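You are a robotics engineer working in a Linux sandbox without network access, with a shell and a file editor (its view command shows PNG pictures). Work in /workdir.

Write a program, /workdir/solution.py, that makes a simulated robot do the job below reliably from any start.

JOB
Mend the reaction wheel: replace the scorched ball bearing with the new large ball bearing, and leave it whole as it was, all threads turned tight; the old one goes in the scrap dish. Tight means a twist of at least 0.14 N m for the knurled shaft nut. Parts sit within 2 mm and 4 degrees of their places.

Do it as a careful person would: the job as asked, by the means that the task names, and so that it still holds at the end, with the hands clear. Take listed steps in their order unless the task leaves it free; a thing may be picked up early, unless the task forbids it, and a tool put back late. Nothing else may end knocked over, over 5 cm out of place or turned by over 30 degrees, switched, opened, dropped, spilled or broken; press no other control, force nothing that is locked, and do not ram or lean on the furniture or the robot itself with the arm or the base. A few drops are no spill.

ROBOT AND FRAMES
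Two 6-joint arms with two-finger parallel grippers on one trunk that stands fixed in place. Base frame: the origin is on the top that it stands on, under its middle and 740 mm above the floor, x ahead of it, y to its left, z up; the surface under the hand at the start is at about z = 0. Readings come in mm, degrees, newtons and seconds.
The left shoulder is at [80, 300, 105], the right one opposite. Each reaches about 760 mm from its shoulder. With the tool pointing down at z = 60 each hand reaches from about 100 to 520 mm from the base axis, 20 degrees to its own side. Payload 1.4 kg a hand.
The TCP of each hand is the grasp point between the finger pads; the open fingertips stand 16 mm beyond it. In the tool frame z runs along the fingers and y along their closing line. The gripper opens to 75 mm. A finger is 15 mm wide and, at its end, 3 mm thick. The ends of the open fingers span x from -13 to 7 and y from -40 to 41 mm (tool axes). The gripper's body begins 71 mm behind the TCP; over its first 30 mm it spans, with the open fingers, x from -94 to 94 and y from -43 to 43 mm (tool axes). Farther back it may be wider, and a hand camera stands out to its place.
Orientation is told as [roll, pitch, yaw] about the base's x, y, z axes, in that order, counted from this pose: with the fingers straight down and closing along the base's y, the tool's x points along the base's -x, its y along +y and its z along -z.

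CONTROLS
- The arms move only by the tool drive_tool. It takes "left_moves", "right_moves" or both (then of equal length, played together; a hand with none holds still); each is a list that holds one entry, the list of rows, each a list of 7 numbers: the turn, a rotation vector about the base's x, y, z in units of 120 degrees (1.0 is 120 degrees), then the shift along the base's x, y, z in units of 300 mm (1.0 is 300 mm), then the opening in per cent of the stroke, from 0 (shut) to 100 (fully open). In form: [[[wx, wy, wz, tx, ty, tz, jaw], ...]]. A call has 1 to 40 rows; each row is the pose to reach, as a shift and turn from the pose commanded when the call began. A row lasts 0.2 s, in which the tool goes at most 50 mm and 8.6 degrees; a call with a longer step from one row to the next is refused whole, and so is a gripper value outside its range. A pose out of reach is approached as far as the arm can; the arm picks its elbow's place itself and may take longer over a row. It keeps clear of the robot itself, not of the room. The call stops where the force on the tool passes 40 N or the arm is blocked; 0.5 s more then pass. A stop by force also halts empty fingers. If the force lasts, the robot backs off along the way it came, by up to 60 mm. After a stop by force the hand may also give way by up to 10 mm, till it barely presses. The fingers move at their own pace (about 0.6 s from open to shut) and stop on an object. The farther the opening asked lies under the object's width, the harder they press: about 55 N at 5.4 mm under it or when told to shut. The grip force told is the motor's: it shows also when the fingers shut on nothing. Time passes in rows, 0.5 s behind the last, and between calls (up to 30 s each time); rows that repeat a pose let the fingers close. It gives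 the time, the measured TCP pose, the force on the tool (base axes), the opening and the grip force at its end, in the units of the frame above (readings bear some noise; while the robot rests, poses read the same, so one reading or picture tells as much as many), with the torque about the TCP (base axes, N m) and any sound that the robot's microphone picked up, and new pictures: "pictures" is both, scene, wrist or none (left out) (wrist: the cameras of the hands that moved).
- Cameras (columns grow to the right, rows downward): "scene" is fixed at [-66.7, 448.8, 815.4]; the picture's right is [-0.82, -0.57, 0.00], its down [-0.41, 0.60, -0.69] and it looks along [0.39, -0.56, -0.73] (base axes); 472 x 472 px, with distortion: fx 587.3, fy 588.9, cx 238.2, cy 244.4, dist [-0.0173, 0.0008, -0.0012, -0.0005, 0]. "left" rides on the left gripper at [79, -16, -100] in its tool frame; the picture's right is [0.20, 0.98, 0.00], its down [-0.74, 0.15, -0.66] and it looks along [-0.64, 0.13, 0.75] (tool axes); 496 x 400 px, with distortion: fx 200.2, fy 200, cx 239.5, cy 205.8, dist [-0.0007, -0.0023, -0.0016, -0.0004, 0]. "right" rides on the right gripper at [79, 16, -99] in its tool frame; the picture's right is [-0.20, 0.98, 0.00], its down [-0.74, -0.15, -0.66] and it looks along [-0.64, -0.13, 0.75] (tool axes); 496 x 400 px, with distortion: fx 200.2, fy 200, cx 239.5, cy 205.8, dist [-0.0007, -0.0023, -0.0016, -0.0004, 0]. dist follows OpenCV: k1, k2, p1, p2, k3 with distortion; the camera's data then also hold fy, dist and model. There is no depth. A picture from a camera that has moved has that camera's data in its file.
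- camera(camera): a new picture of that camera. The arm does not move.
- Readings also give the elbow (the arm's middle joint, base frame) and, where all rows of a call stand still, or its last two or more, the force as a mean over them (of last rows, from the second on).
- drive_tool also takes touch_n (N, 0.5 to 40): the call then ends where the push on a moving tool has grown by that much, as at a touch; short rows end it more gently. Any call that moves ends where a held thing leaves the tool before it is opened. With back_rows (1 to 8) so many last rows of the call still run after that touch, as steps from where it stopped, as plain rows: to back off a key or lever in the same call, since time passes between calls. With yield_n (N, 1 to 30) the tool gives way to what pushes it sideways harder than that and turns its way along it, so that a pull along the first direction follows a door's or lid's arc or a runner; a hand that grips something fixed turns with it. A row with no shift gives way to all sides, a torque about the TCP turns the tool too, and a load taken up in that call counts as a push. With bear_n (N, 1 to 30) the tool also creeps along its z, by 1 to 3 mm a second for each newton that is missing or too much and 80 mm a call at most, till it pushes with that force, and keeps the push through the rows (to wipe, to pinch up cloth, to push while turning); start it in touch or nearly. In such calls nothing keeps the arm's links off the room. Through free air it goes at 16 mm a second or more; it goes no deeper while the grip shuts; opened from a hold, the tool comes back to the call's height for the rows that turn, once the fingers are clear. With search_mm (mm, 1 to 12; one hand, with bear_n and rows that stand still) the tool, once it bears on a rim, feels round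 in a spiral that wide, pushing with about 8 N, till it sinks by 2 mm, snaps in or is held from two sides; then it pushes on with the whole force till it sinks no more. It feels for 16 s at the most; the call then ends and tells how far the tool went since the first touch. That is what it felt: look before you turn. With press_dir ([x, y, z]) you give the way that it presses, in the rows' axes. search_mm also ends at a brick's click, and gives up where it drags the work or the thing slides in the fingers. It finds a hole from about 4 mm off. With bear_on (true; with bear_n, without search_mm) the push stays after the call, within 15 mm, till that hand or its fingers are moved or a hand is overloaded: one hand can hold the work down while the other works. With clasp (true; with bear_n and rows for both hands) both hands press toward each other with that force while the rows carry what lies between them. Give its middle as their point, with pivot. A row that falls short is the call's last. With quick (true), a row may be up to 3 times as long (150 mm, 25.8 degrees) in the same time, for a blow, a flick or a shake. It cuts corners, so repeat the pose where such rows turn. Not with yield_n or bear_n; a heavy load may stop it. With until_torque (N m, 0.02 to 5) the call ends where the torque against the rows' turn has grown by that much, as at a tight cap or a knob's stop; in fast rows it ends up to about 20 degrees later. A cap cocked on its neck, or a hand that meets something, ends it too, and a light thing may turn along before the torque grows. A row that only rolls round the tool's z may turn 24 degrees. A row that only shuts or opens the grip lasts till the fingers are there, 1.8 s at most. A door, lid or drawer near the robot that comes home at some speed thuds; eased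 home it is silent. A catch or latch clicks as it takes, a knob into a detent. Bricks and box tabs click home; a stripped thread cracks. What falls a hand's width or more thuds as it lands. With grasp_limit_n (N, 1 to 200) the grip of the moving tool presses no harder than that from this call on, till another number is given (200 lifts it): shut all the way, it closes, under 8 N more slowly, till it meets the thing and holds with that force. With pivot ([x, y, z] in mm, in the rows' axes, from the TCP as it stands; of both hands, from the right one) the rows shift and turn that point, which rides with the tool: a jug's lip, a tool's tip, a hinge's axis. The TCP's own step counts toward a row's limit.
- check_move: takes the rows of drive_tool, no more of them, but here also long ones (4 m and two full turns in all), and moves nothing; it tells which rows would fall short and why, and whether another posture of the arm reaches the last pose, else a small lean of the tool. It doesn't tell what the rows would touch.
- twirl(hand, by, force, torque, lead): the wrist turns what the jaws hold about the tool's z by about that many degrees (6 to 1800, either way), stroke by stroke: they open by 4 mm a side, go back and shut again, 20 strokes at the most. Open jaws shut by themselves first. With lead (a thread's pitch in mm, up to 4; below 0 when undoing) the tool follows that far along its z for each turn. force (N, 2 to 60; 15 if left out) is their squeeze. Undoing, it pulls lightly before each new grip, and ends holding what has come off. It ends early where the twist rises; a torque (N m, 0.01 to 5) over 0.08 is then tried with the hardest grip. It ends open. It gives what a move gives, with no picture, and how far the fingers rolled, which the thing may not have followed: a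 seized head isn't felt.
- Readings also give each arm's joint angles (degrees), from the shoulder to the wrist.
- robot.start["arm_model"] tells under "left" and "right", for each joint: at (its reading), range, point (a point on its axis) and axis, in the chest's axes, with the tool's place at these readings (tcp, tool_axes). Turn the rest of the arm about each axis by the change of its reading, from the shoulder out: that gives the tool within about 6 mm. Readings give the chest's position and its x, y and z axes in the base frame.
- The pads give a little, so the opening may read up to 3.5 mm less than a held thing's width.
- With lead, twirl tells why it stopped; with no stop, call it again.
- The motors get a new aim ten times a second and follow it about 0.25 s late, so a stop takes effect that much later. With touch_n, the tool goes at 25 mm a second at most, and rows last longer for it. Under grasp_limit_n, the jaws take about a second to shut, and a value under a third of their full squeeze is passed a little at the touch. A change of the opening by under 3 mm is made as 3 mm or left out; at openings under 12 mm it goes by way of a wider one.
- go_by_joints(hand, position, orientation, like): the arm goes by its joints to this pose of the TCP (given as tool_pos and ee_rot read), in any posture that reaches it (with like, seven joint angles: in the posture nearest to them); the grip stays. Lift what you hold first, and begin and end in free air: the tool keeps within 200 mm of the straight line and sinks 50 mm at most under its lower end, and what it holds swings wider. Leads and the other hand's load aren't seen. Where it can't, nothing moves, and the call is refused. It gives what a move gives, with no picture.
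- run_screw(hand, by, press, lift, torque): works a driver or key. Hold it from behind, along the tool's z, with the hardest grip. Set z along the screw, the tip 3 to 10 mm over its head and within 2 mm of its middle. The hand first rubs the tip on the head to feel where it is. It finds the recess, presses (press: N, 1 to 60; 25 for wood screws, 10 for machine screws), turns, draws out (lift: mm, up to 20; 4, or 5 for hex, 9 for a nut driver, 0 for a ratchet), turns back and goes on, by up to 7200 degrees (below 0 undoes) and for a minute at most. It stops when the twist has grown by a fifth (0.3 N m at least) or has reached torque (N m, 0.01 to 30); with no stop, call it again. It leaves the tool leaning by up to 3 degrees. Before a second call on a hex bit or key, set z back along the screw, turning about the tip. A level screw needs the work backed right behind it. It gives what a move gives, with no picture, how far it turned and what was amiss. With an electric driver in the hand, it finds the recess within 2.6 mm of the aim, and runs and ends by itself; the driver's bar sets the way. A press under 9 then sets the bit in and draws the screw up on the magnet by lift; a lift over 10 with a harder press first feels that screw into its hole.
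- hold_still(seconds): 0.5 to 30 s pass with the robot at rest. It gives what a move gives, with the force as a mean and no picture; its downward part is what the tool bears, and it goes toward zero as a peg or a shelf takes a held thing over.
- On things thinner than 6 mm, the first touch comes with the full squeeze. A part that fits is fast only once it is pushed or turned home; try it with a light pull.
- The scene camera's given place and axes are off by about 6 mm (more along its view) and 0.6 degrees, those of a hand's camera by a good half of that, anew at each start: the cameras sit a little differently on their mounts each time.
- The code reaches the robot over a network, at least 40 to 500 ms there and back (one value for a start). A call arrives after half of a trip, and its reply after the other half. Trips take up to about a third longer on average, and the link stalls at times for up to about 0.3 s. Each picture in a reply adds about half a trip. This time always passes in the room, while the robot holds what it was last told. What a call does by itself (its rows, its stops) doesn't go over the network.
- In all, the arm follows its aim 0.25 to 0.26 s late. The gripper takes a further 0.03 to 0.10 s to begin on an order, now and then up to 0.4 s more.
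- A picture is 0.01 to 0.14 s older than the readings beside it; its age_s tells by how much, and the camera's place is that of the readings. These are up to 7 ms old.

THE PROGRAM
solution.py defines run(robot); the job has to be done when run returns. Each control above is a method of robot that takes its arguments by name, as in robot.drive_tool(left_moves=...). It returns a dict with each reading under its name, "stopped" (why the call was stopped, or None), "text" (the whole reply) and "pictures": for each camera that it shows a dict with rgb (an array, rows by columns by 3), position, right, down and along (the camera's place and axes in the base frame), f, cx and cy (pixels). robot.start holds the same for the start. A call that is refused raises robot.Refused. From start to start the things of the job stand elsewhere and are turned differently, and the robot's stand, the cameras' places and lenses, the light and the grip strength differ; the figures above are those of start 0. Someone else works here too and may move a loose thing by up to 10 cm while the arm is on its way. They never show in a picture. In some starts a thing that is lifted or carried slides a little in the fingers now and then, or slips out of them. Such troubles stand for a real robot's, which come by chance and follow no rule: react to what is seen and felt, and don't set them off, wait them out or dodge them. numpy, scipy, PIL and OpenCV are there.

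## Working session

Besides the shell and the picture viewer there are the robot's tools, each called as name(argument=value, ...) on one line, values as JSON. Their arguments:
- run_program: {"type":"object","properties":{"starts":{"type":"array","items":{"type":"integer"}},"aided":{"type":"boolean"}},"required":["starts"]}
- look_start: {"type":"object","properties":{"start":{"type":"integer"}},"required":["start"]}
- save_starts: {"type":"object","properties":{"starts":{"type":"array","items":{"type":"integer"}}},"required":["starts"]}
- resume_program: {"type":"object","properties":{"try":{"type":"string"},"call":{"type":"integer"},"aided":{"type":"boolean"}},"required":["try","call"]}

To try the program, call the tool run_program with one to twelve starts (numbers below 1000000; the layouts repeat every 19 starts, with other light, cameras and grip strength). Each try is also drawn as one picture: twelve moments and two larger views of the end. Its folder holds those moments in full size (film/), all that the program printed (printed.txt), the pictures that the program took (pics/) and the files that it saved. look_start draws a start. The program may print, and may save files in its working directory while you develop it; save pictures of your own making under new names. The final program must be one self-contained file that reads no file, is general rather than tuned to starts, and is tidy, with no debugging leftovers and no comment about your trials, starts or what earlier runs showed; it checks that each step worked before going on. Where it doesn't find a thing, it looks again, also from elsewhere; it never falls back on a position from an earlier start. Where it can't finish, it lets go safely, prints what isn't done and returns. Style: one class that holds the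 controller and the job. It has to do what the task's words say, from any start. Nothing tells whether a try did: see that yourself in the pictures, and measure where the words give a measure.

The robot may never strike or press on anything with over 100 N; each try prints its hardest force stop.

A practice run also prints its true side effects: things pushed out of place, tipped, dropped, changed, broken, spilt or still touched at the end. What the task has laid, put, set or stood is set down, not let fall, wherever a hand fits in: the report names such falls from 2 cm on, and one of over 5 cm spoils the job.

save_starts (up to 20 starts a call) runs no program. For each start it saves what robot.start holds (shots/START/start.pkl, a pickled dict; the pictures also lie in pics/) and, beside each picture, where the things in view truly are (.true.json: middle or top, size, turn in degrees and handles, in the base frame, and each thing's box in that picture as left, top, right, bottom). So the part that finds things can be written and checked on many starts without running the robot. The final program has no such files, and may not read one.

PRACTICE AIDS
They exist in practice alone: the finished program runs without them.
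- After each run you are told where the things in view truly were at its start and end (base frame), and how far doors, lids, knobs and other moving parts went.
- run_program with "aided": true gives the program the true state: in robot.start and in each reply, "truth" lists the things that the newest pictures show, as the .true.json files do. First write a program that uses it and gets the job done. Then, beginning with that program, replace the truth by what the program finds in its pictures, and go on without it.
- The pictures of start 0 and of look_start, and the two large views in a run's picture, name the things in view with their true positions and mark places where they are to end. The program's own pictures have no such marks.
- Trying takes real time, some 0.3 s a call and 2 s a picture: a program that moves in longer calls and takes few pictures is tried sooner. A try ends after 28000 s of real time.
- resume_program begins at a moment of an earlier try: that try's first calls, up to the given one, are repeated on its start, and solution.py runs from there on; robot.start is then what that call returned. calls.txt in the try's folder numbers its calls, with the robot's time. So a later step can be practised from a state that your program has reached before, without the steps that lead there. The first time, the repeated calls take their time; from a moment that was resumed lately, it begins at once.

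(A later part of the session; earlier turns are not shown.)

```bash
cd /workdir/dev; cat p3_hand.py p4_job.py
```

```text
    # ---------------------------------------------------------------- reaching and carrying

    @staticmethod
    def grip_of(name, lean=0.0):
        """A part's pose in tool axes when it is gripped with the hand leaning outward."""
        axes = turn([0, lean, 0]) @ DOWN
        toe = ((PAD_MIDDLE - FINGER_EDGE[1:3]) @ axes[:, 2]).max()
        return pose(PAD_MIDDLE - axes[:, 2] * (PARTS[name].toe + toe), axes)

    def hand_for(self, foot, grip, yaw=0.0, tip=0.0):
        """The hand's pose that stands a gripped part upright at foot, or tipped outward by tip."""
        direction = self.bearing_of(foot)
        axes = turn(UP * (direction + yaw)) @ DOWN
        axis = axes @ grip[:3, 2]
        axes = turn(unit(np.cross(axis, UP)) * np.degrees(np.arccos(min(axis[2], 1)))) @ axes
        axes = turn(turn(UP * direction) @ [0, -tip, 0]) @ axes
        return pose(foot - axes @ grip[:3, 3], axes)

    def reach(self, foot, grip, yaw=0.0):
        """Like hand_for, tipped outward no more than the arm needs to get there."""
        for tip in range(0, 66, 2):
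            goal = self.hand_for(foot, grip, yaw, tip)
            if self.joints_for(goal) is not None:
                return goal
        raise RuntimeError('a place is out of reach')

    def yaw_of(self, grip):
        """How far the hand is rolled from facing away from the arm's column."""
        heading = turn(-UP * self.bearing_of(carry(self.tool, grip[:3, 3]))) @ self.tool[:3, 1]
        return np.degrees(np.arctan2(-heading[0], heading[1]))

    def obstacles(self, skip=()):
        """Upright cylinders (x, y, radius, top) round all that the hand has to keep off."""
        mast = self.now['chest position'][:2]
        cylinders = [(*mast, 48, 85), (*mast, 28, 900), (*self.column, 62, 900),
                     (self.column[0], -self.column[1], 62, 900),
                     (*self.jig[:2, 3], 57, 24), (*self.jig[:2, 3], 7, SHAFT_TIP)]
        cylinders += [(*carry(self.jig, [*corner * 0.6, 0])[:2], 46, 20) for corner in PLATE]
        cylinders += [(*snag[:2], 50, 95) for snag in self.snags]
        stands = {**self.places, **{name: self.on_shaft(name) for name in self.stack}}
        for name, frame in stands.items():
            if name == 'dish' and name not in skip:
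                cylinders += [(*carry(frame, [x, y, 0])[:2], 25, DISH.top)
                              for x in (-35, 0, 35) for y in (-20, 20)]
            elif name not in skip:
                cylinders += [(*frame[:2, 3], radius, frame[2, 3] + height)
                              for height, radius in PARTS[name].profile[1:]]
        return np.array(cylinders)

    def clearance(self, goal, width, obstacles):
        """How far the hand and its load stay from the obstacles."""
        pieces = self.hand_pieces(width) + [box(CAMERA_BODY)]
        points = [(piece[:, None] + share * (piece - piece[:, None])).reshape(-1, 3)
                  for piece in pieces for share in (0.25, 0.5)]
        if self.held:
            points.append(carry(self.held.pose, solid(PARTS[self.held.name].profile[:2])[::4]))
        points = carry(goal, np.vstack(points))
        aside = np.linalg.norm(points[:, None, :2] - obstacles[:, :2], axis=2) - obstacles[:, 2]
        return np.maximum(aside, points[:, 2:] - obstacles[:, 3]).min()

    def route(self, foot, grip, yaw=0.0):
        """Poses up, across and down to a part's place. A load is kept as low as is safe."""
        goal, obstacles = self.reach(foot, grip, yaw), self.obstacles()
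        obstacles = obstacles[obstacles[:, 3] < 500]
        here = carry(self.tool, grip[:3, 3])
        if np.linalg.norm(here[:2] - foot[:2]) < 12:
            return [goal]
        lowest = 46 if self.held else 96 - max(grip[2, 3] - FINGER_EDGE[1, 2], 0)
        for level in lowest + np.arange(0, 73, 12):
            rise = here[2] < level - 3
            start = self.reach(np.r_[here[:2], level], grip, self.yaw_of(grip)) if rise else self.tool
            end = self.reach(np.r_[foot[:2], level], grip, yaw) if foot[2] < level else goal
            ends = (self.solve(start, self.q)[0], self.joints_for(end, SLACK))
            if all(self.clearance(self.true_chain(self.between(*ends, share))[0],
                                  max(self.jaw, self.width), obstacles) > 9
                   for share in np.linspace(0.08, 0.92, 12)):
                break
        return [start] * int(rise) + [end] + [goal] * int(foot[2] < level)

    def travel(self, foot, grip, yaw=0.0):
        self.go(*self.route(foot, grip, yaw), pictures='wrist')

    def rise(self, height):
        """Go straight up, leaning outward where the arm needs that."""
        grip = self.held.pose if self.held else pose([0, 0, 0], self.tool[:3, :3].T)
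        self.go(self.reach(carry(self.tool, grip[:3, 3]) + UP * height, grip, self.yaw_of(grip)),
                speed=100, free=False, pictures='wrist')

    def align(self, goal_in, side, height=None, tries=4):
        """Look and correct until the hand is at the pose that goal_in reads from the view."""
        for attempt in range(tries + 1):
            goal = goal_in(self.look())
            miss = gap(goal, self.tool)
            worst = max(np.linalg.norm(miss[:2]) / side, abs(miss[2]) / (height or 1.2 * side),
                        np.linalg.norm(miss[3:5]) / max(side, 1.2))
            if worst < 1 + 0.2 * attempt or attempt == tries:
                return
            self.go(goal, pictures='wrist')

    def grasp(self, name, frame, squeeze=200):
        """Shut the fingers on a part that stands at frame."""
        self.set_jaw(0, grasp_limit_n=squeeze)
        if not -4 < self.width - PARTS[name].width < 1.5:
            raise RuntimeError('the %s could not be gripped' % name)
        self.held = SimpleNamespace(name=name, pose=np.linalg.inv(self.tool) @ frame)

    def release(self, spare=12):
        name, self.held = self.held.name, None
        self.set_jaw(PARTS[name].width + spare)

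    def load_foot(self):
        return carry(self.tool, self.held.pose[:3, 3])

    def gauge(self, view, spread=(1.5, 1.5, 1.5)):
        """Measure how the held part sits, also if it has slid or swung between the pads."""
        name, frame = self.held.name, view.tool @ self.held.pose
        plane, steps = view.image @ PARTS[name].channel, np.arange(-10, 10.1)
        shifts = box([steps, [0], steps + 3]) @ view.tool[:3, :3].T
        swings = [pose(PAD_MIDDLE, turn([0, angle, 0])) @ pose(-PAD_MIDDLE)
                  for angle in range(-24, 25, 6)]
        slid = max((self.scan(view, view.tool @ swing @ self.held.pose,
                              lambda eye: self.part_outline(name, eye), plane, view.blind, shifts)
                    for swing in swings), key=lambda pair: pair[1])[0]
        found = self.fit_part(view, name, frame, spread, 4)
        other = self.fit_part(view, name, slid, (2, 2, 4))
        if other.count > 1.3 * found.count + 3:
            found = other
        if found.good:
            self.held.pose = np.linalg.inv(view.tool) @ found.pose

    # ---------------------------------------------------------------- finding things

    def stand(self, direction, distance, height, lean):
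        """A pose to look from; the direction counts toward the robot's middle."""
        place = self.around(direction * self.inward, distance, height)
        return self.reach(place, pose([0, 0, 0], turn([0, lean, 0]) @ DOWN))

    def overlook(self, stand):
        self.go(stand, jaw=None if self.held else 75, pictures='wrist')
        return self.snap()

    def find_wheel(self, hand):
        """Sweep the table with one hand's camera; give the views if they show the wheel."""
        self.learn_arm('right' if hand == 'left' else 'left')
        self.go(self.stand(-48, 227, 185, 10))
        self.learn_arm(hand)
        views = [self.overlook(self.stand(direction, *HIGH_STAND))
                 for direction in (-28, 0, 30, 55, 80)]
        fits = [self.fit_fingers(view) for view in views]
        most = max(count for _, count in fits)
        if most < 30:
            raise RuntimeError('the camera does not show the fingers')
        self.mount[:3, 3] -= np.median([shift for shift, count in fits if count > 0.8 * most], 0)
        tries = [self.find_jig(view) for view in views]
        for direction in (68, 42, 15):
            if any(place is not None for _, place in tries):
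                break
            views.append(self.overlook(self.stand(direction, *SEARCH_STANDS[1])))
            tries.append(self.find_jig(views[-1]))
        best = int(np.argmax([count for count, _ in tries]))
        if tries[best][1] is None:
            return []
        self.error[18:] = tries[best][1]
        for view in [views[best]] + views[:best] + views[best + 1:]:
            self.register(view, WIDE_REACHES)
        return [self.orient(view) for view in views]

    def survey(self):
        """Find the wheel and choose the hand for it; then the dish, the bearing and bare table."""
        views = self.find_wheel('left')
        if not views or self.jig[1, 3] < -40:
            views = self.find_wheel('right')
        if not views:
            raise RuntimeError('the wheel was not found')
        self.grid, self.room = self.clear_table(views)
        for name in ('dish', 'new bearing'):
            if not self.note(views, name):
                self.search(name)

    def note(self, views, name):
        """Take a thing's place from the fit that is best and that most other fits agree with."""
        if name == 'dish':
            seen = [found for found in map(self.see_dish, views) if found]
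        else:
            seen = [found for view in views for found in self.sightings(view, name)]

        def support(found):
            return found.count + sum(other.count for other in seen if np.linalg.norm(
                other.pose[:2, 3] - found.pose[:2, 3]) < 20)

        if seen:
            self.places[name] = max(seen, key=support).pose
        return bool(seen)

    def search(self, name):
        """Look for a thing from above: first round where it was last, then all over the table."""
        if name in self.places:
            self.lost_at[name] = self.places.pop(name)[:3, 3]
        last = self.lost_at.get(name, self.column)
        stands = [self.stand(direction, *row)
                  for row in SEARCH_STANDS for direction in range(-46, 91, 17)]
        obstacles = self.obstacles()
        stands = [stand for stand in stands if stand[0, 3] < self.jig[0, 3] + LEAFLET_GAP
                  and self.clearance(stand, 75, obstacles) > 15]
        stands.sort(key=lambda stand: np.linalg.norm(carry(stand, [-15, 0, 100])[:2] - last[:2]))
        self.rise(max(140 - self.tool[2, 3], 0))
        for stand in stands:
            view = self.overlook(stand)
            self.register(view)
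            if self.note([view], name):
                return
        raise RuntimeError('the %s was not found' % name)

    # ---------------------------------------------------------------- on the table

    def hold_for(self, name, foot):
        """The yaw and the grip that take a part off the table with room round the hand."""
        obstacles, width, options = self.obstacles([name]), PARTS[name].width + 20, []
        for lean in range(0, 37, 6):
            grip = self.grip_of(name, lean)
            for yaw in (0, 30, -30, 60, -60, 90, -90):
                goals = [self.hand_for(foot + UP * height, grip, yaw) for height in (0, 30)]
                if all(self.joints_for(goal) is not None for goal in goals):
                    room = min(self.clearance(goal, width, obstacles) for goal in goals)
                    options.append((lean + abs(yaw) / 10 + 3 * max(15 - room, 0), yaw, grip))
        if not options:
            raise RuntimeError('the %s is out of reach' % name)
        return min(options, key=lambda option: option[0])[1:]

    def hover(self, name):
        """Bring the open fingers over a part on the table; give the view, the yaw and the grip."""
        part = PARTS[name]
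        if name not in self.places:
            self.search(name)
        for _ in range(4):
            foot = self.places[name][:3, 3] * [1, 1, 0]
            yaw, grip = self.hold_for(name, foot)
            self.jaw = part.width + 20
            self.travel(foot + UP * (part.top - part.toe + 24), grip, yaw)
            view = self.look()
            if not self.note([view], name):
                self.search(name)
            elif np.linalg.norm(self.places[name][:2, 3] - foot[:2]) < 12:
                return view, yaw, grip
        raise RuntimeError('the %s was not found from near by' % name)

    def fetch(self, name):
        """Pick a part up from the table."""
        _, yaw, grip = self.hover(name)

        def goal_in(view):
            found = self.fit_part(view, name, self.places[name], (2, 1.5, 0.3), 4)
            if not found.good:
                raise RuntimeError('the %s is no longer under the hand' % name)
            self.places[name] = found.pose
            return self.hand_for(found.pose[:3, 3], grip, yaw)

        foot, above = self.places[name][:3, 3], PARTS[name].top - PARTS[name].toe + 10
        self.go(*[self.hand_for(foot + UP * height, grip, yaw) for height in (above, 0.5)],
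                speed=70, pictures='wrist')
        self.align(goal_in, 1.3, 1.1)
        self.grasp(name, self.places[name])
        del self.places[name]
        self.rise(18)
        self.gauge(self.look())

    def parking_spot(self, name):
        """A bare place near the wheel where the hand can stand a part and take it up again."""
        radius, wheel = PARTS[name].profile[0][1], self.jig[:3, 3]
        distance = np.linalg.norm(self.grid[:, :2] - self.column, axis=1)
        spare = self.room - radius - 22
        for other, frame in self.places.items():
            size = 70 if other == 'dish' else PARTS[other].profile[0][1]
            apart = 70 if 'cover' in (name, other) else 55
            spare = np.minimum(spare, np.linalg.norm(self.grid - frame[:3, 3], axis=1)
                               - radius - size - apart)
        for snag in self.snags:
            spare = np.minimum(spare, np.linalg.norm((self.grid - snag)[:, :2], axis=1) - 130)
        cost = (np.linalg.norm(self.grid - wheel, axis=1) + 12 * np.maximum(-spare, 0)
                + 3 * np.maximum(np.abs(distance - 290) - 70, 0)
                + 1.5 * np.maximum(self.grid[:, 0] - wheel[0] - 20, 0)
                + 0.6 * np.maximum((wheel[1] - self.grid[:, 1]) * np.sign(self.column[1]) + 60, 0))
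        obstacles = self.obstacles()
        for index in np.argsort(cost)[:400:3]:
            goal = self.hand_for(self.grid[index], self.held.pose)
            if (self.joints_for(goal) is not None
                    and self.clearance(goal, PARTS[name].width + 14, obstacles) > 8):
                return self.grid[index]
        raise RuntimeError('there is no room to put the %s down' % name)

    def set_down(self):
        """Stand the held part on a bare place: lower it till the table bears it, and let go."""
        name = self.held.name
        part, spot = PARTS[name], self.parking_spot(name)
        self.travel(spot + UP * 16, self.held.pose)
        self.gauge(self.look())
        for depth in (0, 4, 8):
            self.go(self.reach(spot - UP * depth, self.held.pose), speed=30, free=False,
                    push=-part.weight - 1)
            if self.load_foot()[2] > -depth - 1:
                break
        self.places[name] = pose(self.load_foot() * [1, 1, 0])
        self.release()
        self.rise(part.top - part.toe + 16)

    def scrap(self, name):
        """Lay a part in the dish, and see it lying there."""
        if not self.held and name not in self.stack and self.lies_in_dish(name):
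            return
        self.take(name)
        for _ in range(4):
            foot = self.places['dish'][:3, 3] * [1, 1, 0]
            self.travel(foot + UP * 52, self.held.pose)
            view = self.look()
            self.gauge(view)
            if not self.note([view], 'dish'):
                self.search('dish')
            elif np.linalg.norm(self.places['dish'][:2, 3] - foot[:2]) < 25:
                break
        else:
            raise RuntimeError('the dish was not found from near by')
        foot, grip = carry(self.places['dish'], UP * DISH.floor), self.held.pose
        points = np.vstack([carry(grip, solid(PARTS[name].profile)),
                            *self.hand_pieces(self.width)[1:]])
        lift = foot[2] - carry(self.reach(foot, grip), points)[:, 2].min()
        self.go(*[self.reach(foot + UP * (lift + height), grip) for height in (28, 2)], speed=60)
        if self.load_foot()[2] > foot[2] + lift + 5:
            self.go(self.reach(foot + UP * lift, grip), speed=30, free=False)
        self.places[name] = pose([*self.load_foot()[:2], foot[2]])
        self.release(8)
        if not self.lies_in_dish(name):
            raise RuntimeError('the %s is not seen in the dish' % name)

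    def lies_in_dish(self, name):
        """Look whether a part has the dish's colour all round it."""
        if name not in self.places:
            self.search(name)
        self.travel(self.places[name][:3, 3] * [1, 1, 0] + UP * 56, self.grip_of(name))
        return self.in_dish(self.look(), name)

    def in_dish(self, view, name):
        hulls = [cv2.convexHull(points) for points in self.blobs(view, DISH.colour, DISH.floor)]
        circles = map(cv2.minEnclosingCircle, self.blobs(view, PARTS[name].colour, DISH.floor))
        return any(11 < size < 40 and cv2.pointPolygonTest(hull, middle, True) > size / 2 + 4
                   for middle, size in circles for hull in hulls)
```

```bash
cd /workdir/dev; cat p5_back.py p9_main.py; cat mk.py dbg.py
```

```text
    # ---------------------------------------------------------------- on the shaft

    def over_seat(self, name, height=0.0):
        return self.on_shaft(name, height)[:3, 3]

    def load_height(self):
        return self.load_foot()[2] - PARTS[self.held.name].seat

    @staticmethod
    def clear_height(name):
        """How far over its seat a part has to be to pass over the rest of the wheel."""
        return SHAFT_TIP + (12 if name == 'cover' else 8) - PARTS[name].seat

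    def shaft_grip(self, name):
        """The grip with the least lean in which the arm can lift a part clear of the wheel."""
        foot = self.over_seat(name, self.clear_height(name) + 10)
        for lean in range(0, 30, 2):
            if self.joints_for(self.hand_for(foot, self.grip_of(name, lean))) is not None:
                return self.grip_of(name, lean)
        raise RuntimeError('the wheel is out of reach')

    def above_shaft(self, name, grip):
        """Bring the open fingers over a part in the wheel, and look."""
        part = PARTS[name]
        self.jaw = part.width + 16
        height = max(SHAFT_TIP - part.seat, part.top + self.stack.get(name, 0)) - part.toe + 10
        self.travel(self.over_seat(name, height), grip)
        views = []

        def goal_in(view):
            views.append(view)
            return self.reach(self.over_seat(name, height), grip)

        self.align(goal_in, 3.5)
        return views[-1]

    def grip_on_shaft(self, name):
        grip = self.shaft_grip(name)
        self.above_shaft(name, grip)

        def goal_in(view=None):
            return self.hand_for(self.on_shaft(name)[:3, 3], grip)

        self.go(goal_in(), speed=60, pictures='wrist')
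        self.align(goal_in, 1.1)
        self.grasp(name, self.on_shaft(name))

    def slide(self, way):
        """Work the held part up (1) off its fit or down (-1) to its seat, harder while it stays."""
        name, height = self.held.name, self.load_height()
        part, force, step = PARTS[name], 0.0, 14.0
        while way < 0 or height < part.snug:
            target = max(height + way * step, -1)
            self.go(self.hand_for(self.over_seat(name, target), self.held.pose), speed=45,
                    push=way * force - part.weight * (way < 0 < force), free=False)
            before, height = height, self.load_height()
            if height < part.snug:
                self.stack[name] = max(height, 0)
            if way * (height - before) > 4.5:
                step = 12
            elif force > 30:
                break
            elif force and name not in self.stack:
                raise RuntimeError('the %s does not go on the shaft' % name)
            else:
                force, step = force + 6.7, 4
        else:
            return True
        self.go(self.hand_for(self.over_seat(name, height), self.held.pose), free=False)
        return False

    def pull_off(self, name):
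        self.grip_on_shaft(name)
        if not self.slide(1):
            raise RuntimeError('the %s does not come off' % name)
        del self.stack[name]
        if name == 'flywheel':
            self.stack.pop('small bearing', None)
        self.go(self.reach(self.over_seat(name, self.clear_height(name)), self.held.pose), speed=70,
                free=False)

    def take(self, name):
        """Get a part into the hand from wherever it is."""
        if self.held:
            return
        if name not in self.stack:
            self.fetch(name)
        elif name == 'nut':
            self.unscrew_nut()
        else:
            self.pull_off(name)

    def park(self, name):
        """Get a part out of the wheel and onto the table."""
        if not self.held and name not in self.stack:
            if name not in self.places:
                self.search(name)
            if not self.on_jig(self.places[name][:3, 3], PARTS[name].profile[0][1]):
                return
        self.take(name)
        self.set_down()

    def check_shaft(self, view, name):
        """Note whether a view shows a part on the shaft, and tell whether it is home."""
        height = self.shaft_height(view, name)
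        self.stack.pop(name, None)
        if height is not None:
            self.stack[name] = max(height, 0)
        return height is not None and height < HOME

    def press_on(self, name):
        """Put a part on the shaft and push it home, until it is seen there."""
        part = PARTS[name]
        if name in self.stack:
            self.grip_on_shaft(name)
        else:
            self.take(name)
            self.travel(self.over_seat(name, self.clear_height(name)), self.held.pose)
            for gate in part.gates:
                def goal_in(view):
                    self.gauge(view, (0.8, 0.8, 0.8))
                    return self.reach(self.over_seat(name, gate), self.held.pose)

                if gate != part.gates[0]:
                    self.go(self.reach(self.over_seat(name, gate), self.held.pose), speed=50,
                            pictures='wrist')
                self.align(goal_in, 0.9 if gate == part.gates[-1] else 1.6, 2.5)
        self.slide(-1)
        self.release()
        if not self.check_shaft(self.above_shaft(name, self.shaft_grip(name)), name):
            raise RuntimeError('the %s is not home' % name)
        self.stack[name] = 0.0

    def see_to(self, name):
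        """Fit a part that should have come back with another one, unless it is seen at home."""
        if self.held or not self.check_shaft(self.above_shaft(name, self.shaft_grip(name)), name):
            self.press_on(name)

    # ---------------------------------------------------------------- the nut

    def grip_nut(self, yaw, squeeze):
        """Open the fingers, roll them to yaw round the nut, measure its height and shut them."""
        grip, self.held = self.grip_of('nut'), None

        def goal_in(view=None):
            height = view and self.nut_height(view, self.stack['nut'])
            if height is not None:
                self.stack['nut'] = height
            return self.hand_for(self.on_shaft('nut')[:3, 3] + UP * 0.5, grip, yaw)

        self.go(goal_in(), jaw=44, spin=110, quick=True, pictures='wrist')
        self.align(goal_in, 1.3, 1.2, 3)
        self.grasp('nut', self.on_shaft('nut'), squeeze)

    def roll_nut(self, height, yaw, spin=110, **options):
        goal = self.hand_for(self.over_seat('nut', height), self.held.pose, yaw)
        return self.go(goal, spin=spin, quick=True, free=False, **options)

    def unscrew_nut(self):
        """Undo the nut stroke by stroke, until a light pull takes it off."""
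        self.above_shaft('nut', self.grip_of('nut'))
        for _ in range(18):
            self.grip_nut(-STROKE, 200)
            self.stack['nut'] += PITCH * STROKE / 180
            height = self.stack['nut']
            self.roll_nut(height, STROKE)
            if height > PARTS['nut'].snug - 0.7:
                self.roll_nut(height + 2, STROKE, push=4)
                if self.load_height() > height + 4.5:
                    self.roll_nut(22, STROKE)
                    del self.stack['nut']
                    self.roll_nut(22, 0)
                    return
                self.roll_nut(height, STROKE)
        raise RuntimeError('the nut does not come off')

    def start_nut(self):
        """Set the held nut on the shaft's tip, trying until its hole slips over it."""
        nut = PARTS['nut']

        def centre(view, height):
            hole = self.nut_hole(view, pose(np.r_[self.load_foot()[:2], height]))
            if hole is not None:
                foot = hole - nut.top * (view.tool @ self.held.pose)[:3, 2]
                self.held.pose[:3, 3] = carry(np.linalg.inv(view.tool), foot)

        def goal_in(view):
            centre(view, self.load_foot()[2])
            return self.hand_for(self.over_seat('nut', nut.gates[0]), self.held.pose)

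        self.travel(self.over_seat('nut', 18), self.held.pose)
        for _ in range(7):
            self.align(goal_in, 0.7, 1.8)
            self.roll_nut(nut.snug - 1, 0, speed=20, push=-2.5, pictures='wrist')
            view = self.look()
            height = self.nut_height(view, nut.snug)
            if (height is not None and height < nut.snug + 1.6
                    and self.load_foot()[2] < SHAFT_TIP):
                centre(view, nut.seat + height)
                self.stack['nut'] = height
                return
            centre(view, SHAFT_TIP + 0.2)
            self.roll_nut(nut.gates[0] + 1, 0, pictures='wrist')
        raise RuntimeError('the nut does not go on the shaft')

    def screw_on(self, name):
        """Run the nut down until it has stopped the hand twice on its seat.

        The squeeze is light enough that the fingers slip before the thread is overloaded.
        """
        if name not in self.stack:
            self.take(name)
            self.start_nut()
        else:
            self.above_shaft(name, self.grip_of(name))
        lead, stops, squeeze = PITCH * STROKE / 180, 0, 35
        for _ in range(22):
            if not self.held:
                self.grip_nut(STROKE, squeeze)
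            height = self.stack[name]
            self.stack[name] = max(height - lead, 0)
            if height > lead + 0.6:
                self.roll_nut(height - lead, -STROKE, push=-2.5 * (height > PARTS[name].snug - 1.2))
            elif self.roll_nut(self.stack[name], -STROKE, 35, until_torque=TIGHT):
                stops, squeeze = 0, squeeze + 8 * (height < 0.2)
            else:
                stops += 1
            self.held = None
            if stops >= 2 and height < 0.5 and self.yaw_of(self.grip_of(name)) > STROKE - 60:
                self.set_jaw(44)
                self.rise(30)
                return
        raise RuntimeError('the nut does not get tight')

    # ---------------------------------------------------------------- the job

    def recover(self, name):
        """After a setback: empty the hand, and find out whether the part is in the wheel."""
        if self.held and name not in self.stack:
            if self.blocked and not self.on_jig(self.load_foot(), 0):
                self.snags.append(self.load_foot())
            self.rise(max(self.clear_height(name) - self.load_height(), 0))
            self.set_down()
            return
        self.held = None
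        self.set_jaw(min(max(self.width, PARTS[name].width) + 14, 75))
        self.rise(max(140 - self.tool[2, 3], 0))
        if name not in self.places:
            self.travel(self.over_seat('cover', 50), self.shaft_grip('cover'))
            self.check_shaft(self.look(), name)

    def persist(self, action, name):
        for attempt in range(ATTEMPTS):
            try:
                if attempt:
                    self.recover(name)
                return action(name)
            except RuntimeError as error:
                if attempt == ATTEMPTS - 1:
                    raise
                print('Trying again, as %s.' % error)

    def withdraw(self):
        """Put down or let go of what is held, and lift the hand clear."""
        if self.held and self.held.name not in self.stack:
            self.rise(max(self.clear_height(self.held.name) - self.load_height(), 0))
            self.set_down()
        self.held = None
        self.set_jaw(75)
        self.rise(max(165 - self.tool[2, 3], 0))

    def steps(self):
        plan = [('take the cover off', self.park, 'cover'),
                ('take the nut off', self.park, 'nut'),
                ('take the flywheel off', self.park, 'flywheel'),
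                ('scrap the old bearing', self.scrap, 'old bearing'),
                ('fit the new bearing', self.press_on, 'new bearing'),
                ('fit the flywheel', self.press_on, 'flywheel'),
                ('fit the small bearing', self.see_to, 'small bearing'),
                ('tighten the nut', self.screw_on, 'nut'),
                ('fit the cover', self.press_on, 'cover')]
        return [('find the things', self.survey)] + [
            (text, partial(self.persist, action, name)) for text, action, name in plan]

    def work(self):
        steps = self.steps()
        try:
            while steps:
                steps[0][1]()
                del steps[0]
            print('The wheel is mended.')
        except RuntimeError as error:
            print('Stopped, as %s. Not done: %s.' % (error, ', '.join(text for text, _ in steps)))
        try:
            self.withdraw()
        except RuntimeError as error:
            print('The hand is not clear, as %s.' % error)


def run(robot):
    WheelMender(robot).work()
"""python3 dev/mk.py [resume=RUN:CALL] [stop=NAME] [extra=FILE] [final]"""
import sys; sys.path.insert(0,'/workdir/dev')
import build
a=dict(x.split('=') if '=' in x else (x,1) for x in sys.argv[1:]); src=build.source()
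if 'final' not in a:
    r=a.get('resume'); r=r and (r.split(':')[0],int(r.split(':')[1]))
    src+='\n\nextra=None\n'+(open(a['extra']).read() if 'extra' in a else '')+f"\nimport sys; sys.path.insert(0,'/workdir/dev')\nimport dbg\nrun=dbg.make(globals(),{r!r},{a.get('stop')!r},extra)\n"
open('/workdir/solution.py','w').write(src); compile(src,'s','exec')
"""development wrapper: logging, checkpoints, resuming"""
import sys,pickle,types,os,traceback,copy,json
import numpy as np
np.set_printoptions(precision=2,suppress=True,linewidth=220)
def f(a,n=1): return '['+' '.join(f'{x:.{n}f}' for x in np.ravel(a))+']'
def make(G,resume=None,stop=None,extra=None):
    W=G['WheelMender']; gap=G['gap']
    class Dev(W):
        n=0
        def __init__(s,robot):
            s.views=[]; s.true={}
            if resume:
                s.__dict__.update(pickle.load(open(f'/workdir/runs/{resume[0]}/ck_{resume[1]}.pkl','rb'))); s.robot=robot; s.now['pictures']={}
            else: W.__init__(s,robot); s.note_true(robot.start)
        def note_true(s,o):
            for t in o.get('truth',[]) or []:
                if 'centre' in t: s.true[t['name']]=t
        def call(s,control,**k):
            o=W.call(s,control,**k); s.n+=1; s.note_true(o)
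            ex=[l for l in o['text'].split('\n') if not l.startswith(('left_','right_','clock','chest','left joints','right joints','truth','{','picture'))and l.strip()]
            ex=[l[:160] for l in ex if 'png' not in l]
            if ex or o['stopped']: print('   !!',s.n,o['stopped'],ex)
            return o
        def rel(s,T): return (np.linalg.inv(s.jig)@T)[:3,3]
        def go(s,*goals,**k):
            mot=lambda T:s.solve(T,s.q,s.chain)[0]
            a0=mot(s.aim); m0=mot(s.read_pose(s.hand)); q0=s.q; t0=s.now['clock']; b0,l0=s.bias.copy(),s.lag.copy()
            r=W.go(s,*goals,**k); o=s.now
            open('joints.txt','a').write(json.dumps(dict(n=s.n,dt=o['clock']-t0,a0=list(a0),m0=list(m0),a1=list(mot(s.aim)),m1=list(mot(s.read_pose(s.hand))),want=list(s.solve(goals[-1],s.q)[0]),q0=list(q0),q1=list(s.q),free=k.get('free',True),force=s.force[2],bias=list(b0),lag=list(l0),ok=bool(r)))+'\n')
            print(f" {s.n} t{o['clock']:.0f} go",f(s.rel(goals[-1])),'miss',f(gap(goals[-1],s.tool)),'F',f(o[s.hand+'_contact_force']),'Tz %.2f w %.1f'%(o[s.hand+'_ft_torque'][2],s.width),{a:b for a,b in k.items() if a in('push','jaw')} or '')
            return r
        def set_jaw(s,w,**k):
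            T=s.tool; r=W.set_jaw(s,w,**k); print(f" {s.n} jaw",w,'->',s.width,s.now[s.hand+'_grip_force'],'moved',f(gap(s.tool,T))); return r
        def register(s,v,*a):
            T=np.linalg.inv(s.jig)@s.true_chain(v.q)[0]; r=W.register(s,v,*a)
            print('     reg',r,f(gap(np.linalg.inv(s.jig)@v.tool,T),2) if r else '')
            d=copy.copy(v); d.image=v.image.astype(np.float16); d.held=copy.deepcopy(v.held); d.jig=s.jig; d.n=s.n; d.mount=s.mount.copy(); d.true=copy.deepcopy(s.true); d.stack=dict(s.stack); s.views.append(d)
            return r
        def fit_part(s,v,name,T,*a,**k):
            r=W.fit_part(s,v,name,T,*a,**k); z=r.pose[:3,2]
            print('     fit',name,r.count,'%.2f'%r.share,'at',f(s.rel(r.pose),2),'tilt',f(np.degrees(z[:2])),'moved',f(gap(r.pose,T)[:5]),'sd',f(np.sqrt(np.diag(r.doubt))[:5],2)); return r
        def nut_height(s,v,g):
            r=W.nut_height(s,v,g); print('     nut height',r and round(r,2),'guess %.2f'%g); return r
        def shaft_height(s,v,n):
            r=W.shaft_height(s,v,n); print('     shaft height',n,r and round(r,2)); return r
        def see_dish(s,v):
            r=W.see_dish(s,v); print('     dish',r and (r.count,round(r.share,2),f(s.rel(r.pose)),round(gap(r.pose,np.eye(4))[5]))); return r
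        def recover(s,n):
            s.check('recover'); W.recover(s,n); s.check('recovered')
        def truths(s):
            o=s.true.get('wheel0') or s.true.get('wheel cover')
            if o:
                s.true.setdefault('wheel0',o)
                print('   TRUTH',' | '.join(f"{n[:9]} {f(np.array(t['centre'][:2])-o['centre'][:2],0)} z{t['foot_top_z'][0]:.0f} tilt{t['tilt']}" for n,t in s.true.items() if n[:4] not in('leaf','whee','meta','wris') or n=='wheel cover'))
        def check(s,name):
            d={k:v for k,v in s.__dict__.items() if k not in('robot','views')}; d['now']={k:v for k,v in s.now.items() if k!='pictures'}
            pickle.dump(d,open(f'ck_{s.n}.pkl','wb')); print(f"== {name}: checkpoint {s.n} t={s.now['clock']:.0f} bias",f(s.bias,2),'lag',f(s.lag,2),'err',f(s.error[:6]),'jig',f(s.error[18:]),{k:f(s.rel(v)[:2],0) for k,v in s.places.items()}); s.truths()
        def steps(s):
            out=[]; on=not resume; 
            def wrap(i,name,fn):
                def g():
                    s.stage=i; s.check(name); fn()
                return name,g
            for i,(name,fn) in enumerate(W.steps(s)):
                if name==stop: break
                if not resume or i>=s.stage: out.append(wrap(i,name,fn))
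            s.last_stage=i+(name!=stop)
            return out
    def run(robot):
        out=sys.stdout; sys.stdout=open('log.txt','w')
        try: run2(robot)
        finally:
            sys.stdout.close(); sys.stdout=out; L=open('log.txt').read().split('\n')
            keep=[]
            for i,l in enumerate(L):
                if l.startswith(('Trying','Stopped','The ','Traceback','##')) or 'Error' in l: keep.append(l[:200])
                if l.startswith('== recover:'): keep+=[l[:36],L[i+1][:260]]
            print('\n'.join(keep[:14]+[l[:260] for l in L[-2:-1]]))
    def run2(robot):
        m=Dev(robot)
        try:
            if extra is None or not getattr(extra,'only',0): m.work(); m.stage=m.last_stage
            if extra: m.check('extra'); extra(m)
            m.check('end')
        except Exception: traceback.print_exc(file=sys.stdout); m.check('failed')
        finally: pickle.dump(m.views,open('views.pkl','wb'))
    return run
```

```bash
cd /workdir; ls; ls dev runs; cat dev/ed.py dev/off.py dev/ev.py dev/build.py
```

```text
dev
pics
runs
shots
solution.py
start0
dev:
__pycache__
bak1
bak2
bak3
build.py
dbg.py
ed.py
ev.py
job.py
mk.py
mont.py
off.py
old
p0_head.py
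p1_arm.py
p2_eye.py
p3_hand.py
p4_job.py
p5_back.py
p9_main.py
plot.py

runs:
002_start0
003_start0
004_start0
005_start0
006_start0
007_start0
008_start0
009_start0
010_start0
011_start0
012_start0
013_start0
014_start0
015_start0
016_start0
016_start12
016_start18
016_start2
017_start0
017_start18
017_start4
018_start1
018_start11
018_start18
018_start3
018_start8
019_start10
019_start13
019_start14
019_start15
019_start16
019_start17
019_start18
019_start5
019_start6
019_start7
019_start9
def sub(p,*pairs):
    p='/workdir/dev/'+p; s=open(p).read()
    for a,b in zip(pairs[::2],pairs[1::2]):
        assert s.count(a)==1,(p,a,s.count(a)); s=s.replace(a,b)
    open(p,'w').write(s)
def cut(p,start,end,new):
    p='/workdir/dev/'+p; s=open(p).read(); assert s.count(start)==1,(start,s.count(start))
    a=s.index(start); b=s.index(end,a+1) if end else len(s); open(p,'w').write(s[:a]+new+s[b:])
import sys,pickle,types,copy; sys.path.insert(0,'/workdir/dev')
import build; open('/workdir/dev/job.py','w').write(build.source())
from job import *
np.set_printoptions(precision=2,suppress=True,linewidth=200)
def mender(s=0):
    st=pickle.load(open(f'/workdir/shots/{s}/start.pkl','rb'))
    return WheelMender(types.SimpleNamespace(start=st,Refused=ValueError))
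def feed(m,o):
    m.now.update(o); m.now['pictures']=dict(o['pictures']); m.read_joints(); return m.snap()
def draw(m,v,items,scale=2,crop=None,blind=True):
    im=(np.clip(v.image*.6,0,1)**(1/2.2)*255).astype(np.uint8)
    if blind: im[(v.blind>0)&(cv2.erode(v.blind,np.ones((3,3)))==0)]=(0,200,200)
    im=cv2.resize(im,None,fx=scale,fy=scale,interpolation=cv2.INTER_CUBIC)
    for T,o in items:
        P,u,n=m.trace(v,T,o if callable(o) else (lambda e:m.part_outline(o,e)))
        for a,b in zip(u,n):
            a=(a+.5)*scale-.5; cv2.line(im,tuple(a.round().astype(int).tolist()),tuple((a+4*b).round().astype(int).tolist()),(0,255,0),1); cv2.circle(im,tuple(a.round().astype(int).tolist()),1,(255,0,0),-1)
    if crop is not None:
        c,h=crop; c=((m.project(v,c)+.5)*scale).astype(int); im=np.pad(im,((h,h),(h,h),(0,0)))[max(c[1],0):max(c[1],0)+2*h,max(c[0],0):max(c[0],0)+2*h]
    return im[::-1,::-1]
def sheet(ims,cols,out='/tmp/a.png'):
    h=max(i.shape[0] for i in ims); w=max(i.shape[1] for i in ims); W=np.zeros((h*((len(ims)+cols-1)//cols),w*cols,3),np.uint8)
    for k,i in enumerate(ims): W[h*(k//cols):h*(k//cols)+i.shape[0],w*(k%cols):w*(k%cols)+i.shape[1]]=i
    cv2.imwrite(out,W[...,::-1])
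"""detector evaluation on saved views: python3 dev/ev.py RUN... """
import sys,time; sys.path.insert(0,'/workdir/dev')
from off import *
NAMES={'cover':'wheel cover','nut':'knurled shaft nut','flywheel':'flywheel','small bearing':'small ball bearing','old bearing':'scorched ball bearing','new bearing':'large ball bearing','dish':'scrap dish'}
def load(run):
    s=int(run.split('start')[1])%19; m=mender(s); vs=pickle.load(open(f'/workdir/runs/{run}/views.pkl','rb'))
    for v in vs: v.image=v.image.astype(np.float32)
    return m,vs
def setup(m,v):
    m.error[18:]=[*v.jig[:2,3],gap(v.jig,np.eye(4))[5]]; m.mount=v.mount; m.stack=dict(v.stack)
def truth(v,name):
    t=v.true.get(NAMES[name]); o=v.true.get('wheel0')
    if not t or not o: return None
    return np.r_[v.jig[:2,3]+np.array(t['centre'][:2])-o['centre'][:2],t['foot_top_z'][0]]
if __name__=='__main__':
  for run in sys.argv[1:]:
    m,vs=load(run); print(run,len(vs),list(vs[-1].true))
    for k,v in enumerate(vs):
        setup(m,v)
        out=[]
        for name in ['cover','nut','flywheel','small bearing','old bearing','new bearing']:
            t=truth(v,name)
            for f in m.sightings(v,name):
                e=np.linalg.norm(f.pose[:2,3]-t[:2]) if t is not None else 999
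                if f.good or e<20: out.append(f"{name[:7]}:{'T' if e<20 else 'F!'}{'' if e<20 else np.round(f.pose[:2,3]-v.jig[:2,3])} {f.count}/{f.share:.2f} d{np.linalg.norm(f.pose[:3,3]-v.eye):.0f} z{f.pose[2,3]:.0f}")
        print(k,v.n,' | '.join(out))
import glob
def source(): return ''.join(open(f).read() for f in sorted(glob.glob('/workdir/dev/p[0-9]_*.py')))
if __name__=='__main__': open('/workdir/dev/job.py','w').write(source())
```

View /workdir/start0/pics/000_scene.png

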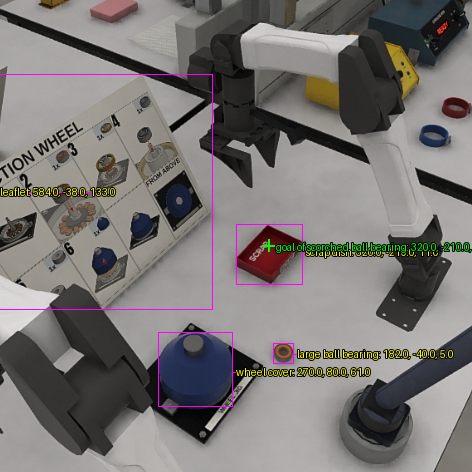

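```bash
cd /workdir/runs; for r in 019_start10 019_start13 019_start14 019_start5; do echo "--- $r"; awk '/== tighten/{p=1} /== fit the cover/{p=0} p' $r/log.txt | grep -v "reg True\|  fit" | tail -22 | cut -c1-200; done
```

```text
--- 019_start10
     shaft height nut -0.34
== recovered: checkpoint 195 t=502 bias [0.09 -0.39 0.20 -0.34 -0.12 -0.19] lag [0.30 0.79 0.60 0.40 0.37 0.71] err [0.5 0.5 -0.2 2.0 1.3 -0.7] jig [262.8 29.9 0.2] {'dish': '[24 -214]', 'cover': '[19
   TRUTH large bal [0 0] z26 tilt0 | wheel cov [20 158] z0 tilt0 | scrap dis [22 -208] z0 tilt0 | flywheel [0 0] z27 tilt0 | small bal [0 0] z54 tilt0 | knurled s [0 0] z65 tilt0 | scorched  [25 -210]
 196 t504 go [-0.6 0.8 105.0] miss [-1.2 -0.6 -1.1 -0.6 -0.4 0.0] F [1.8 -0.5 1.8] Tz -0.04 w 44.7 
 197 t507 go [-0.5 -0.8 84.0] miss [-1.0 1.2 -0.3 1.2 -0.6 0.4] F [1.2 -0.5 0.3] Tz -0.03 w 44.7 {'jaw': 44}
     nut height -0.18 guess 0.00
 198 t508 go [-0.5 -0.8 83.8] miss [-0.5 0.1 -0.5 0.9 -0.9 0.1] F [-0.6 2.4 -0.9] Tz 0.00 w 44.7 
     nut height 0.13 guess -0.18
 199 jaw 0 -> 26.9 31.5 moved [0.2 -0.5 0.3 0.1 -0.1 0.5]
   !! 200 stopped in row 3 (left hand): the torque grew by the amount asked; the commanded pose is now the measured one ['stopped in row 3 (left hand): the torque grew by the amount asked; the command
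 201 t513 go [1.8 1.0 84.3] miss [2.5 2.2 0.3 -0.3 -0.0 140.4] F [-0.2 -0.6 -0.5] Tz 0.07 w 26.9 
 202 t515 go [-0.5 -0.8 84.0] miss [2.6 2.7 0.6 -0.2 0.2 -0.0] F [0.7 -0.1 -1.2] Tz -0.04 w 43.9 {'jaw': 44}
     nut height 0.14 guess 0.00
 203 t516 go [-0.5 -0.8 84.1] miss [2.8 0.7 -0.2 -0.2 0.0 1.1] F [-1.1 -0.8 -1.0] Tz 0.03 w 43.9 
     nut height 0.1 guess 0.14
 204 t517 go [-0.5 -0.8 84.1] miss [-0.0 -0.0 -1.0 0.2 0.3 -0.3] F [1.2 -1.2 -0.3] Tz 0.00 w 43.9 
     nut height 0.1 guess 0.10
 205 jaw 0 -> 26.9 32.0 moved [0.1 0.0 -1.3 -0.2 -0.2 0.1]
   !! 206 stopped in row 4 (left hand): the torque grew by the amount asked; the commanded pose is now the measured one ['stopped in row 4 (left hand): the torque grew by the amount asked; the command
 207 t523 go [0.4 0.1 83.7] miss [0.7 0.6 0.2 0.3 0.1 139.8] F [-0.4 -0.8 0.9] Tz 0.01 w 26.9 
 208 jaw 44 -> 43.9 0.0 moved [-0.0 0.0 0.0 -0.0 -0.0 0.0]
 209 t526 go [-0.4 -0.4 113.5] miss [0.2 -0.2 -2.9 0.4 0.4 0.0] F [0.8 -1.0 -1.1] Tz -0.02 w 43.9 
--- 019_start13
 184 t427 go [-0.7 0.7 105.0] miss [0.2 -4.2 -0.8 -0.6 -0.5 -0.3] F [2.5 -1.5 1.3] Tz -0.03 w 44.8 
 185 t428 go [-0.7 0.7 105.0] miss [0.8 -2.5 0.2 -0.5 -0.5 -0.2] F [-1.2 1.6 -1.5] Tz -0.05 w 44.8 
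 186 t430 go [-0.5 -0.9 84.0] miss [-0.2 1.6 -2.0 1.6 0.4 0.6] F [-0.1 0.1 0.3] Tz -0.04 w 44.8 {'jaw': 44}
     nut height -0.2 guess 0.00
 187 t431 go [-0.5 -0.9 83.8] miss [0.4 1.2 -1.5 1.2 -0.0 0.2] F [-1.9 1.4 -0.2] Tz -0.01 w 44.8 
     nut height 0.08 guess -0.20
 188 t432 go [-0.5 -0.9 84.1] miss [0.0 2.1 0.0 0.7 -0.4 -0.1] F [-1.5 1.8 -1.4] Tz -0.02 w 44.8 
     nut height 0.11 guess 0.08
 189 t433 go [-0.5 -0.9 84.1] miss [0.8 1.1 -2.5 0.5 0.2 1.2] F [0.9 -1.1 -0.7] Tz 0.03 w 44.8 
     nut height 0.06 guess 0.11
 190 jaw 0 -> 26.6 31.5 moved [0.1 -0.3 1.2 -0.1 -0.2 -0.2]
   !! 191 stopped in row 4 (left hand): the torque grew by the amount asked; the commanded pose is now the measured one ['stopped in row 4 (left hand): the torque grew by the amount asked; the command
 192 t437 go [2.6 1.1 87.4] miss [4.1 3.6 0.3 0.1 -0.4 142.1] F [0.3 -1.7 0.8] Tz 0.00 w 26.6 
 193 t439 go [-0.5 -0.9 84.0] miss [-4.1 0.7 0.9 -0.4 1.0 -1.1] F [-0.9 1.2 -0.5] Tz -0.04 w 44.4 {'jaw': 44}
     nut height -0.18 guess 0.00
 194 t440 go [-0.5 -0.9 83.8] miss [-0.3 0.2 -0.1 0.0 0.2 -0.0] F [-0.9 1.0 -1.2] Tz 0.01 w 44.4 
     nut height 0.24 guess -0.18
 195 jaw 0 -> 26.6 30.5 moved [-0.8 0.5 -0.1 0.1 0.2 -0.0]
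   !! 196 stopped in row 4 (left hand): the torque grew by the amount asked; the commanded pose is now the measured one ['stopped in row 4 (left hand): the torque grew by the amount asked; the command
 197 t444 go [0.3 0.7 83.4] miss [0.4 2.0 -0.2 0.3 -0.5 140.4] F [-0.3 0.4 0.5] Tz 0.00 w 26.6 
 198 jaw 44 -> 44.4 0.0 moved [0.0 -0.0 -0.0 -0.0 -0.0 -0.0]
 199 t446 go [-0.0 -1.3 113.5] miss [-0.0 0.0 0.2 -0.3 -0.3 -0.0] F [0.8 0.6 -2.2] Tz 0.00 w 44.4 
--- 019_start14
 161 jaw 0 -> 27.2 33.7 moved [0.0 0.0 -0.0 -0.1 -0.2 0.3]
 162 t380 go [1.2 0.9 85.6] miss [-0.3 -0.8 -0.5 -0.1 0.1 -0.2] F [-0.2 -0.7 0.5] Tz 0.05 w 27.2 {'push': np.float64(-0.0)}
 163 t385 go [-0.4 -0.9 85.9] miss [0.1 -0.3 0.4 0.1 0.3 -0.1] F [2.8 -0.7 0.2] Tz -0.06 w 44.0 {'jaw': 44}
     nut height 1.92 guess 1.89
 164 jaw 0 -> 26.8 33.7 moved [0.2 -0.2 0.0 -0.0 0.0 0.1]
 165 t390 go [0.7 0.5 84.7] miss [-0.4 -0.5 -0.4 -0.1 0.1 -0.4] F [1.4 -0.8 0.8] Tz 0.06 w 26.8 {'push': np.float64(-0.0)}
 166 t394 go [-0.4 -0.9 85.2] miss [0.0 -0.1 -0.2 0.0 0.1 -0.0] F [2.4 -0.1 0.6] Tz -0.02 w 43.6 {'jaw': 44}
     nut height 1.07 guess 1.16
 167 jaw 0 -> 26.4 33.4 moved [0.2 -0.7 -0.1 -0.1 -0.1 0.0]
 169 t407 go [1.2 1.3 84.6] miss [-1.4 0.1 -0.3 -0.2 0.3 -0.3] F [0.6 -1.7 0.6] Tz 0.03 w 26.4 
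 170 t411 go [-0.4 -0.9 84.3] miss [-0.1 0.0 0.5 -0.2 -0.3 0.1] F [1.5 -0.5 0.5] Tz -0.03 w 43.6 {'jaw': 44}
     nut height 0.33 guess 0.31
 171 jaw 0 -> 27.2 30.5 moved [0.6 -0.3 0.4 -0.2 -0.3 0.3]
   !! 172 stopped in row 21 (left hand): the torque grew by the amount asked; the commanded pose is now the measured one ['stopped in row 21 (left hand): the torque grew by the amount asked; the comma
 173 t421 go [0.5 0.8 83.8] miss [-0.1 1.3 -0.3 -0.1 -0.4 -132.7] F [-0.4 -0.1 -0.3] Tz -0.09 w 26.4 
 174 t424 go [-0.4 -0.9 84.0] miss [0.4 0.7 -0.4 -0.0 0.3 -0.0] F [2.2 -1.0 0.5] Tz -0.05 w 43.6 {'jaw': 44}
     nut height 0.2 guess 0.00
 175 jaw 0 -> 26.4 29.7 moved [0.0 0.1 -0.0 0.1 0.1 0.0]
   !! 176 stopped in row 4 (left hand): the torque grew by the amount asked; the commanded pose is now the measured one ['stopped in row 4 (left hand): the torque grew by the amount asked; the command
 177 t429 go [1.0 0.4 84.3] miss [1.0 1.5 -0.3 0.2 -0.0 140.1] F [0.7 -0.4 -0.6] Tz 0.04 w 26.4 
 178 jaw 44 -> 43.6 0.1 moved [0.0 0.0 -0.0 -0.0 -0.0 0.0]
 179 t431 go [-0.0 -1.0 114.6] miss [0.1 -0.4 1.0 -0.1 -0.1 -0.1] F [-0.1 0.0 -1.6] Tz 0.00 w 43.6 
--- 019_start5
 177 t384 go [-0.4 -0.9 85.7] miss [0.3 0.4 -0.1 -0.0 0.0 0.4] F [3.2 -0.9 1.3] Tz -0.02 w 44.2 {'jaw': 44}
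     nut height 1.78 guess 1.74
 178 jaw 0 -> 26.9 32.6 moved [-0.0 -0.1 -0.2 -0.0 0.0 0.3]
 179 t390 go [1.7 0.7 84.9] miss [0.2 -0.4 -0.8 -0.3 0.0 -0.4] F [-0.1 -1.9 1.9] Tz 0.08 w 26.9 {'push': np.float64(-0.0)}
 180 t394 go [-0.4 -0.9 85.0] miss [-0.9 1.0 -0.9 0.0 0.0 0.1] F [0.6 0.1 0.4] Tz -0.06 w 43.8 {'jaw': 44}
     nut height 0.85 guess 1.02
 181 jaw 0 -> 26.6 33.1 moved [-1.1 0.6 -0.4 -0.1 -0.0 0.2]
 183 t406 go [1.3 0.4 84.7] miss [0.4 -0.7 -1.1 0.1 0.1 -0.1] F [-1.9 -2.4 2.4] Tz 0.07 w 26.6 
 184 t410 go [-0.4 -0.9 84.1] miss [0.8 -1.3 0.5 -0.1 -0.1 0.1] F [2.3 -0.8 0.3] Tz -0.02 w 44.5 {'jaw': 44}
     nut height 0.08 guess 0.08
 185 t411 go [-0.4 -0.9 84.1] miss [-1.2 -0.3 0.2 0.1 -0.1 -0.2] F [-1.4 1.9 -1.6] Tz -0.03 w 44.5 
     nut height 0.19 guess 0.08
 186 jaw 0 -> 26.9 35.2 moved [-0.3 0.1 0.1 0.0 0.1 0.0]
   !! 187 stopped in row 22 (left hand): the torque grew by the amount asked; the commanded pose is now the measured one ['stopped in row 22 (left hand): the torque grew by the amount asked; the comma
 188 t421 go [0.2 0.5 83.9] miss [0.1 2.1 -0.6 0.7 0.2 -128.7] F [0.9 -0.1 0.1] Tz -0.04 w 26.2 
 189 t424 go [-0.4 -0.9 84.0] miss [1.3 1.7 -0.1 -0.1 -0.2 -0.1] F [3.1 -1.3 0.7] Tz -0.06 w 44.2 {'jaw': 44}
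     nut height -0.41 guess 0.00
 190 jaw 0 -> 26.6 34.6 moved [-0.1 -0.0 -0.1 -0.1 0.0 0.0]
   !! 191 stopped in row 4 (left hand): the torque grew by the amount asked; the commanded pose is now the measured one ['stopped in row 4 (left hand): the torque grew by the amount asked; the command
 192 t428 go [1.6 0.9 84.1] miss [1.1 1.8 0.7 0.2 -0.4 140.1] F [-0.2 0.7 -0.4] Tz -0.05 w 26.6 
 193 jaw 44 -> 44.5 0.1 moved [0.0 -0.0 -0.0 0.0 0.0 0.0]
 194 t431 go [0.5 -0.9 113.4] miss [-2.0 0.7 -1.8 0.3 0.3 -0.1] F [0.0 0.0 -1.5] Tz 0.02 w 44.5 
```

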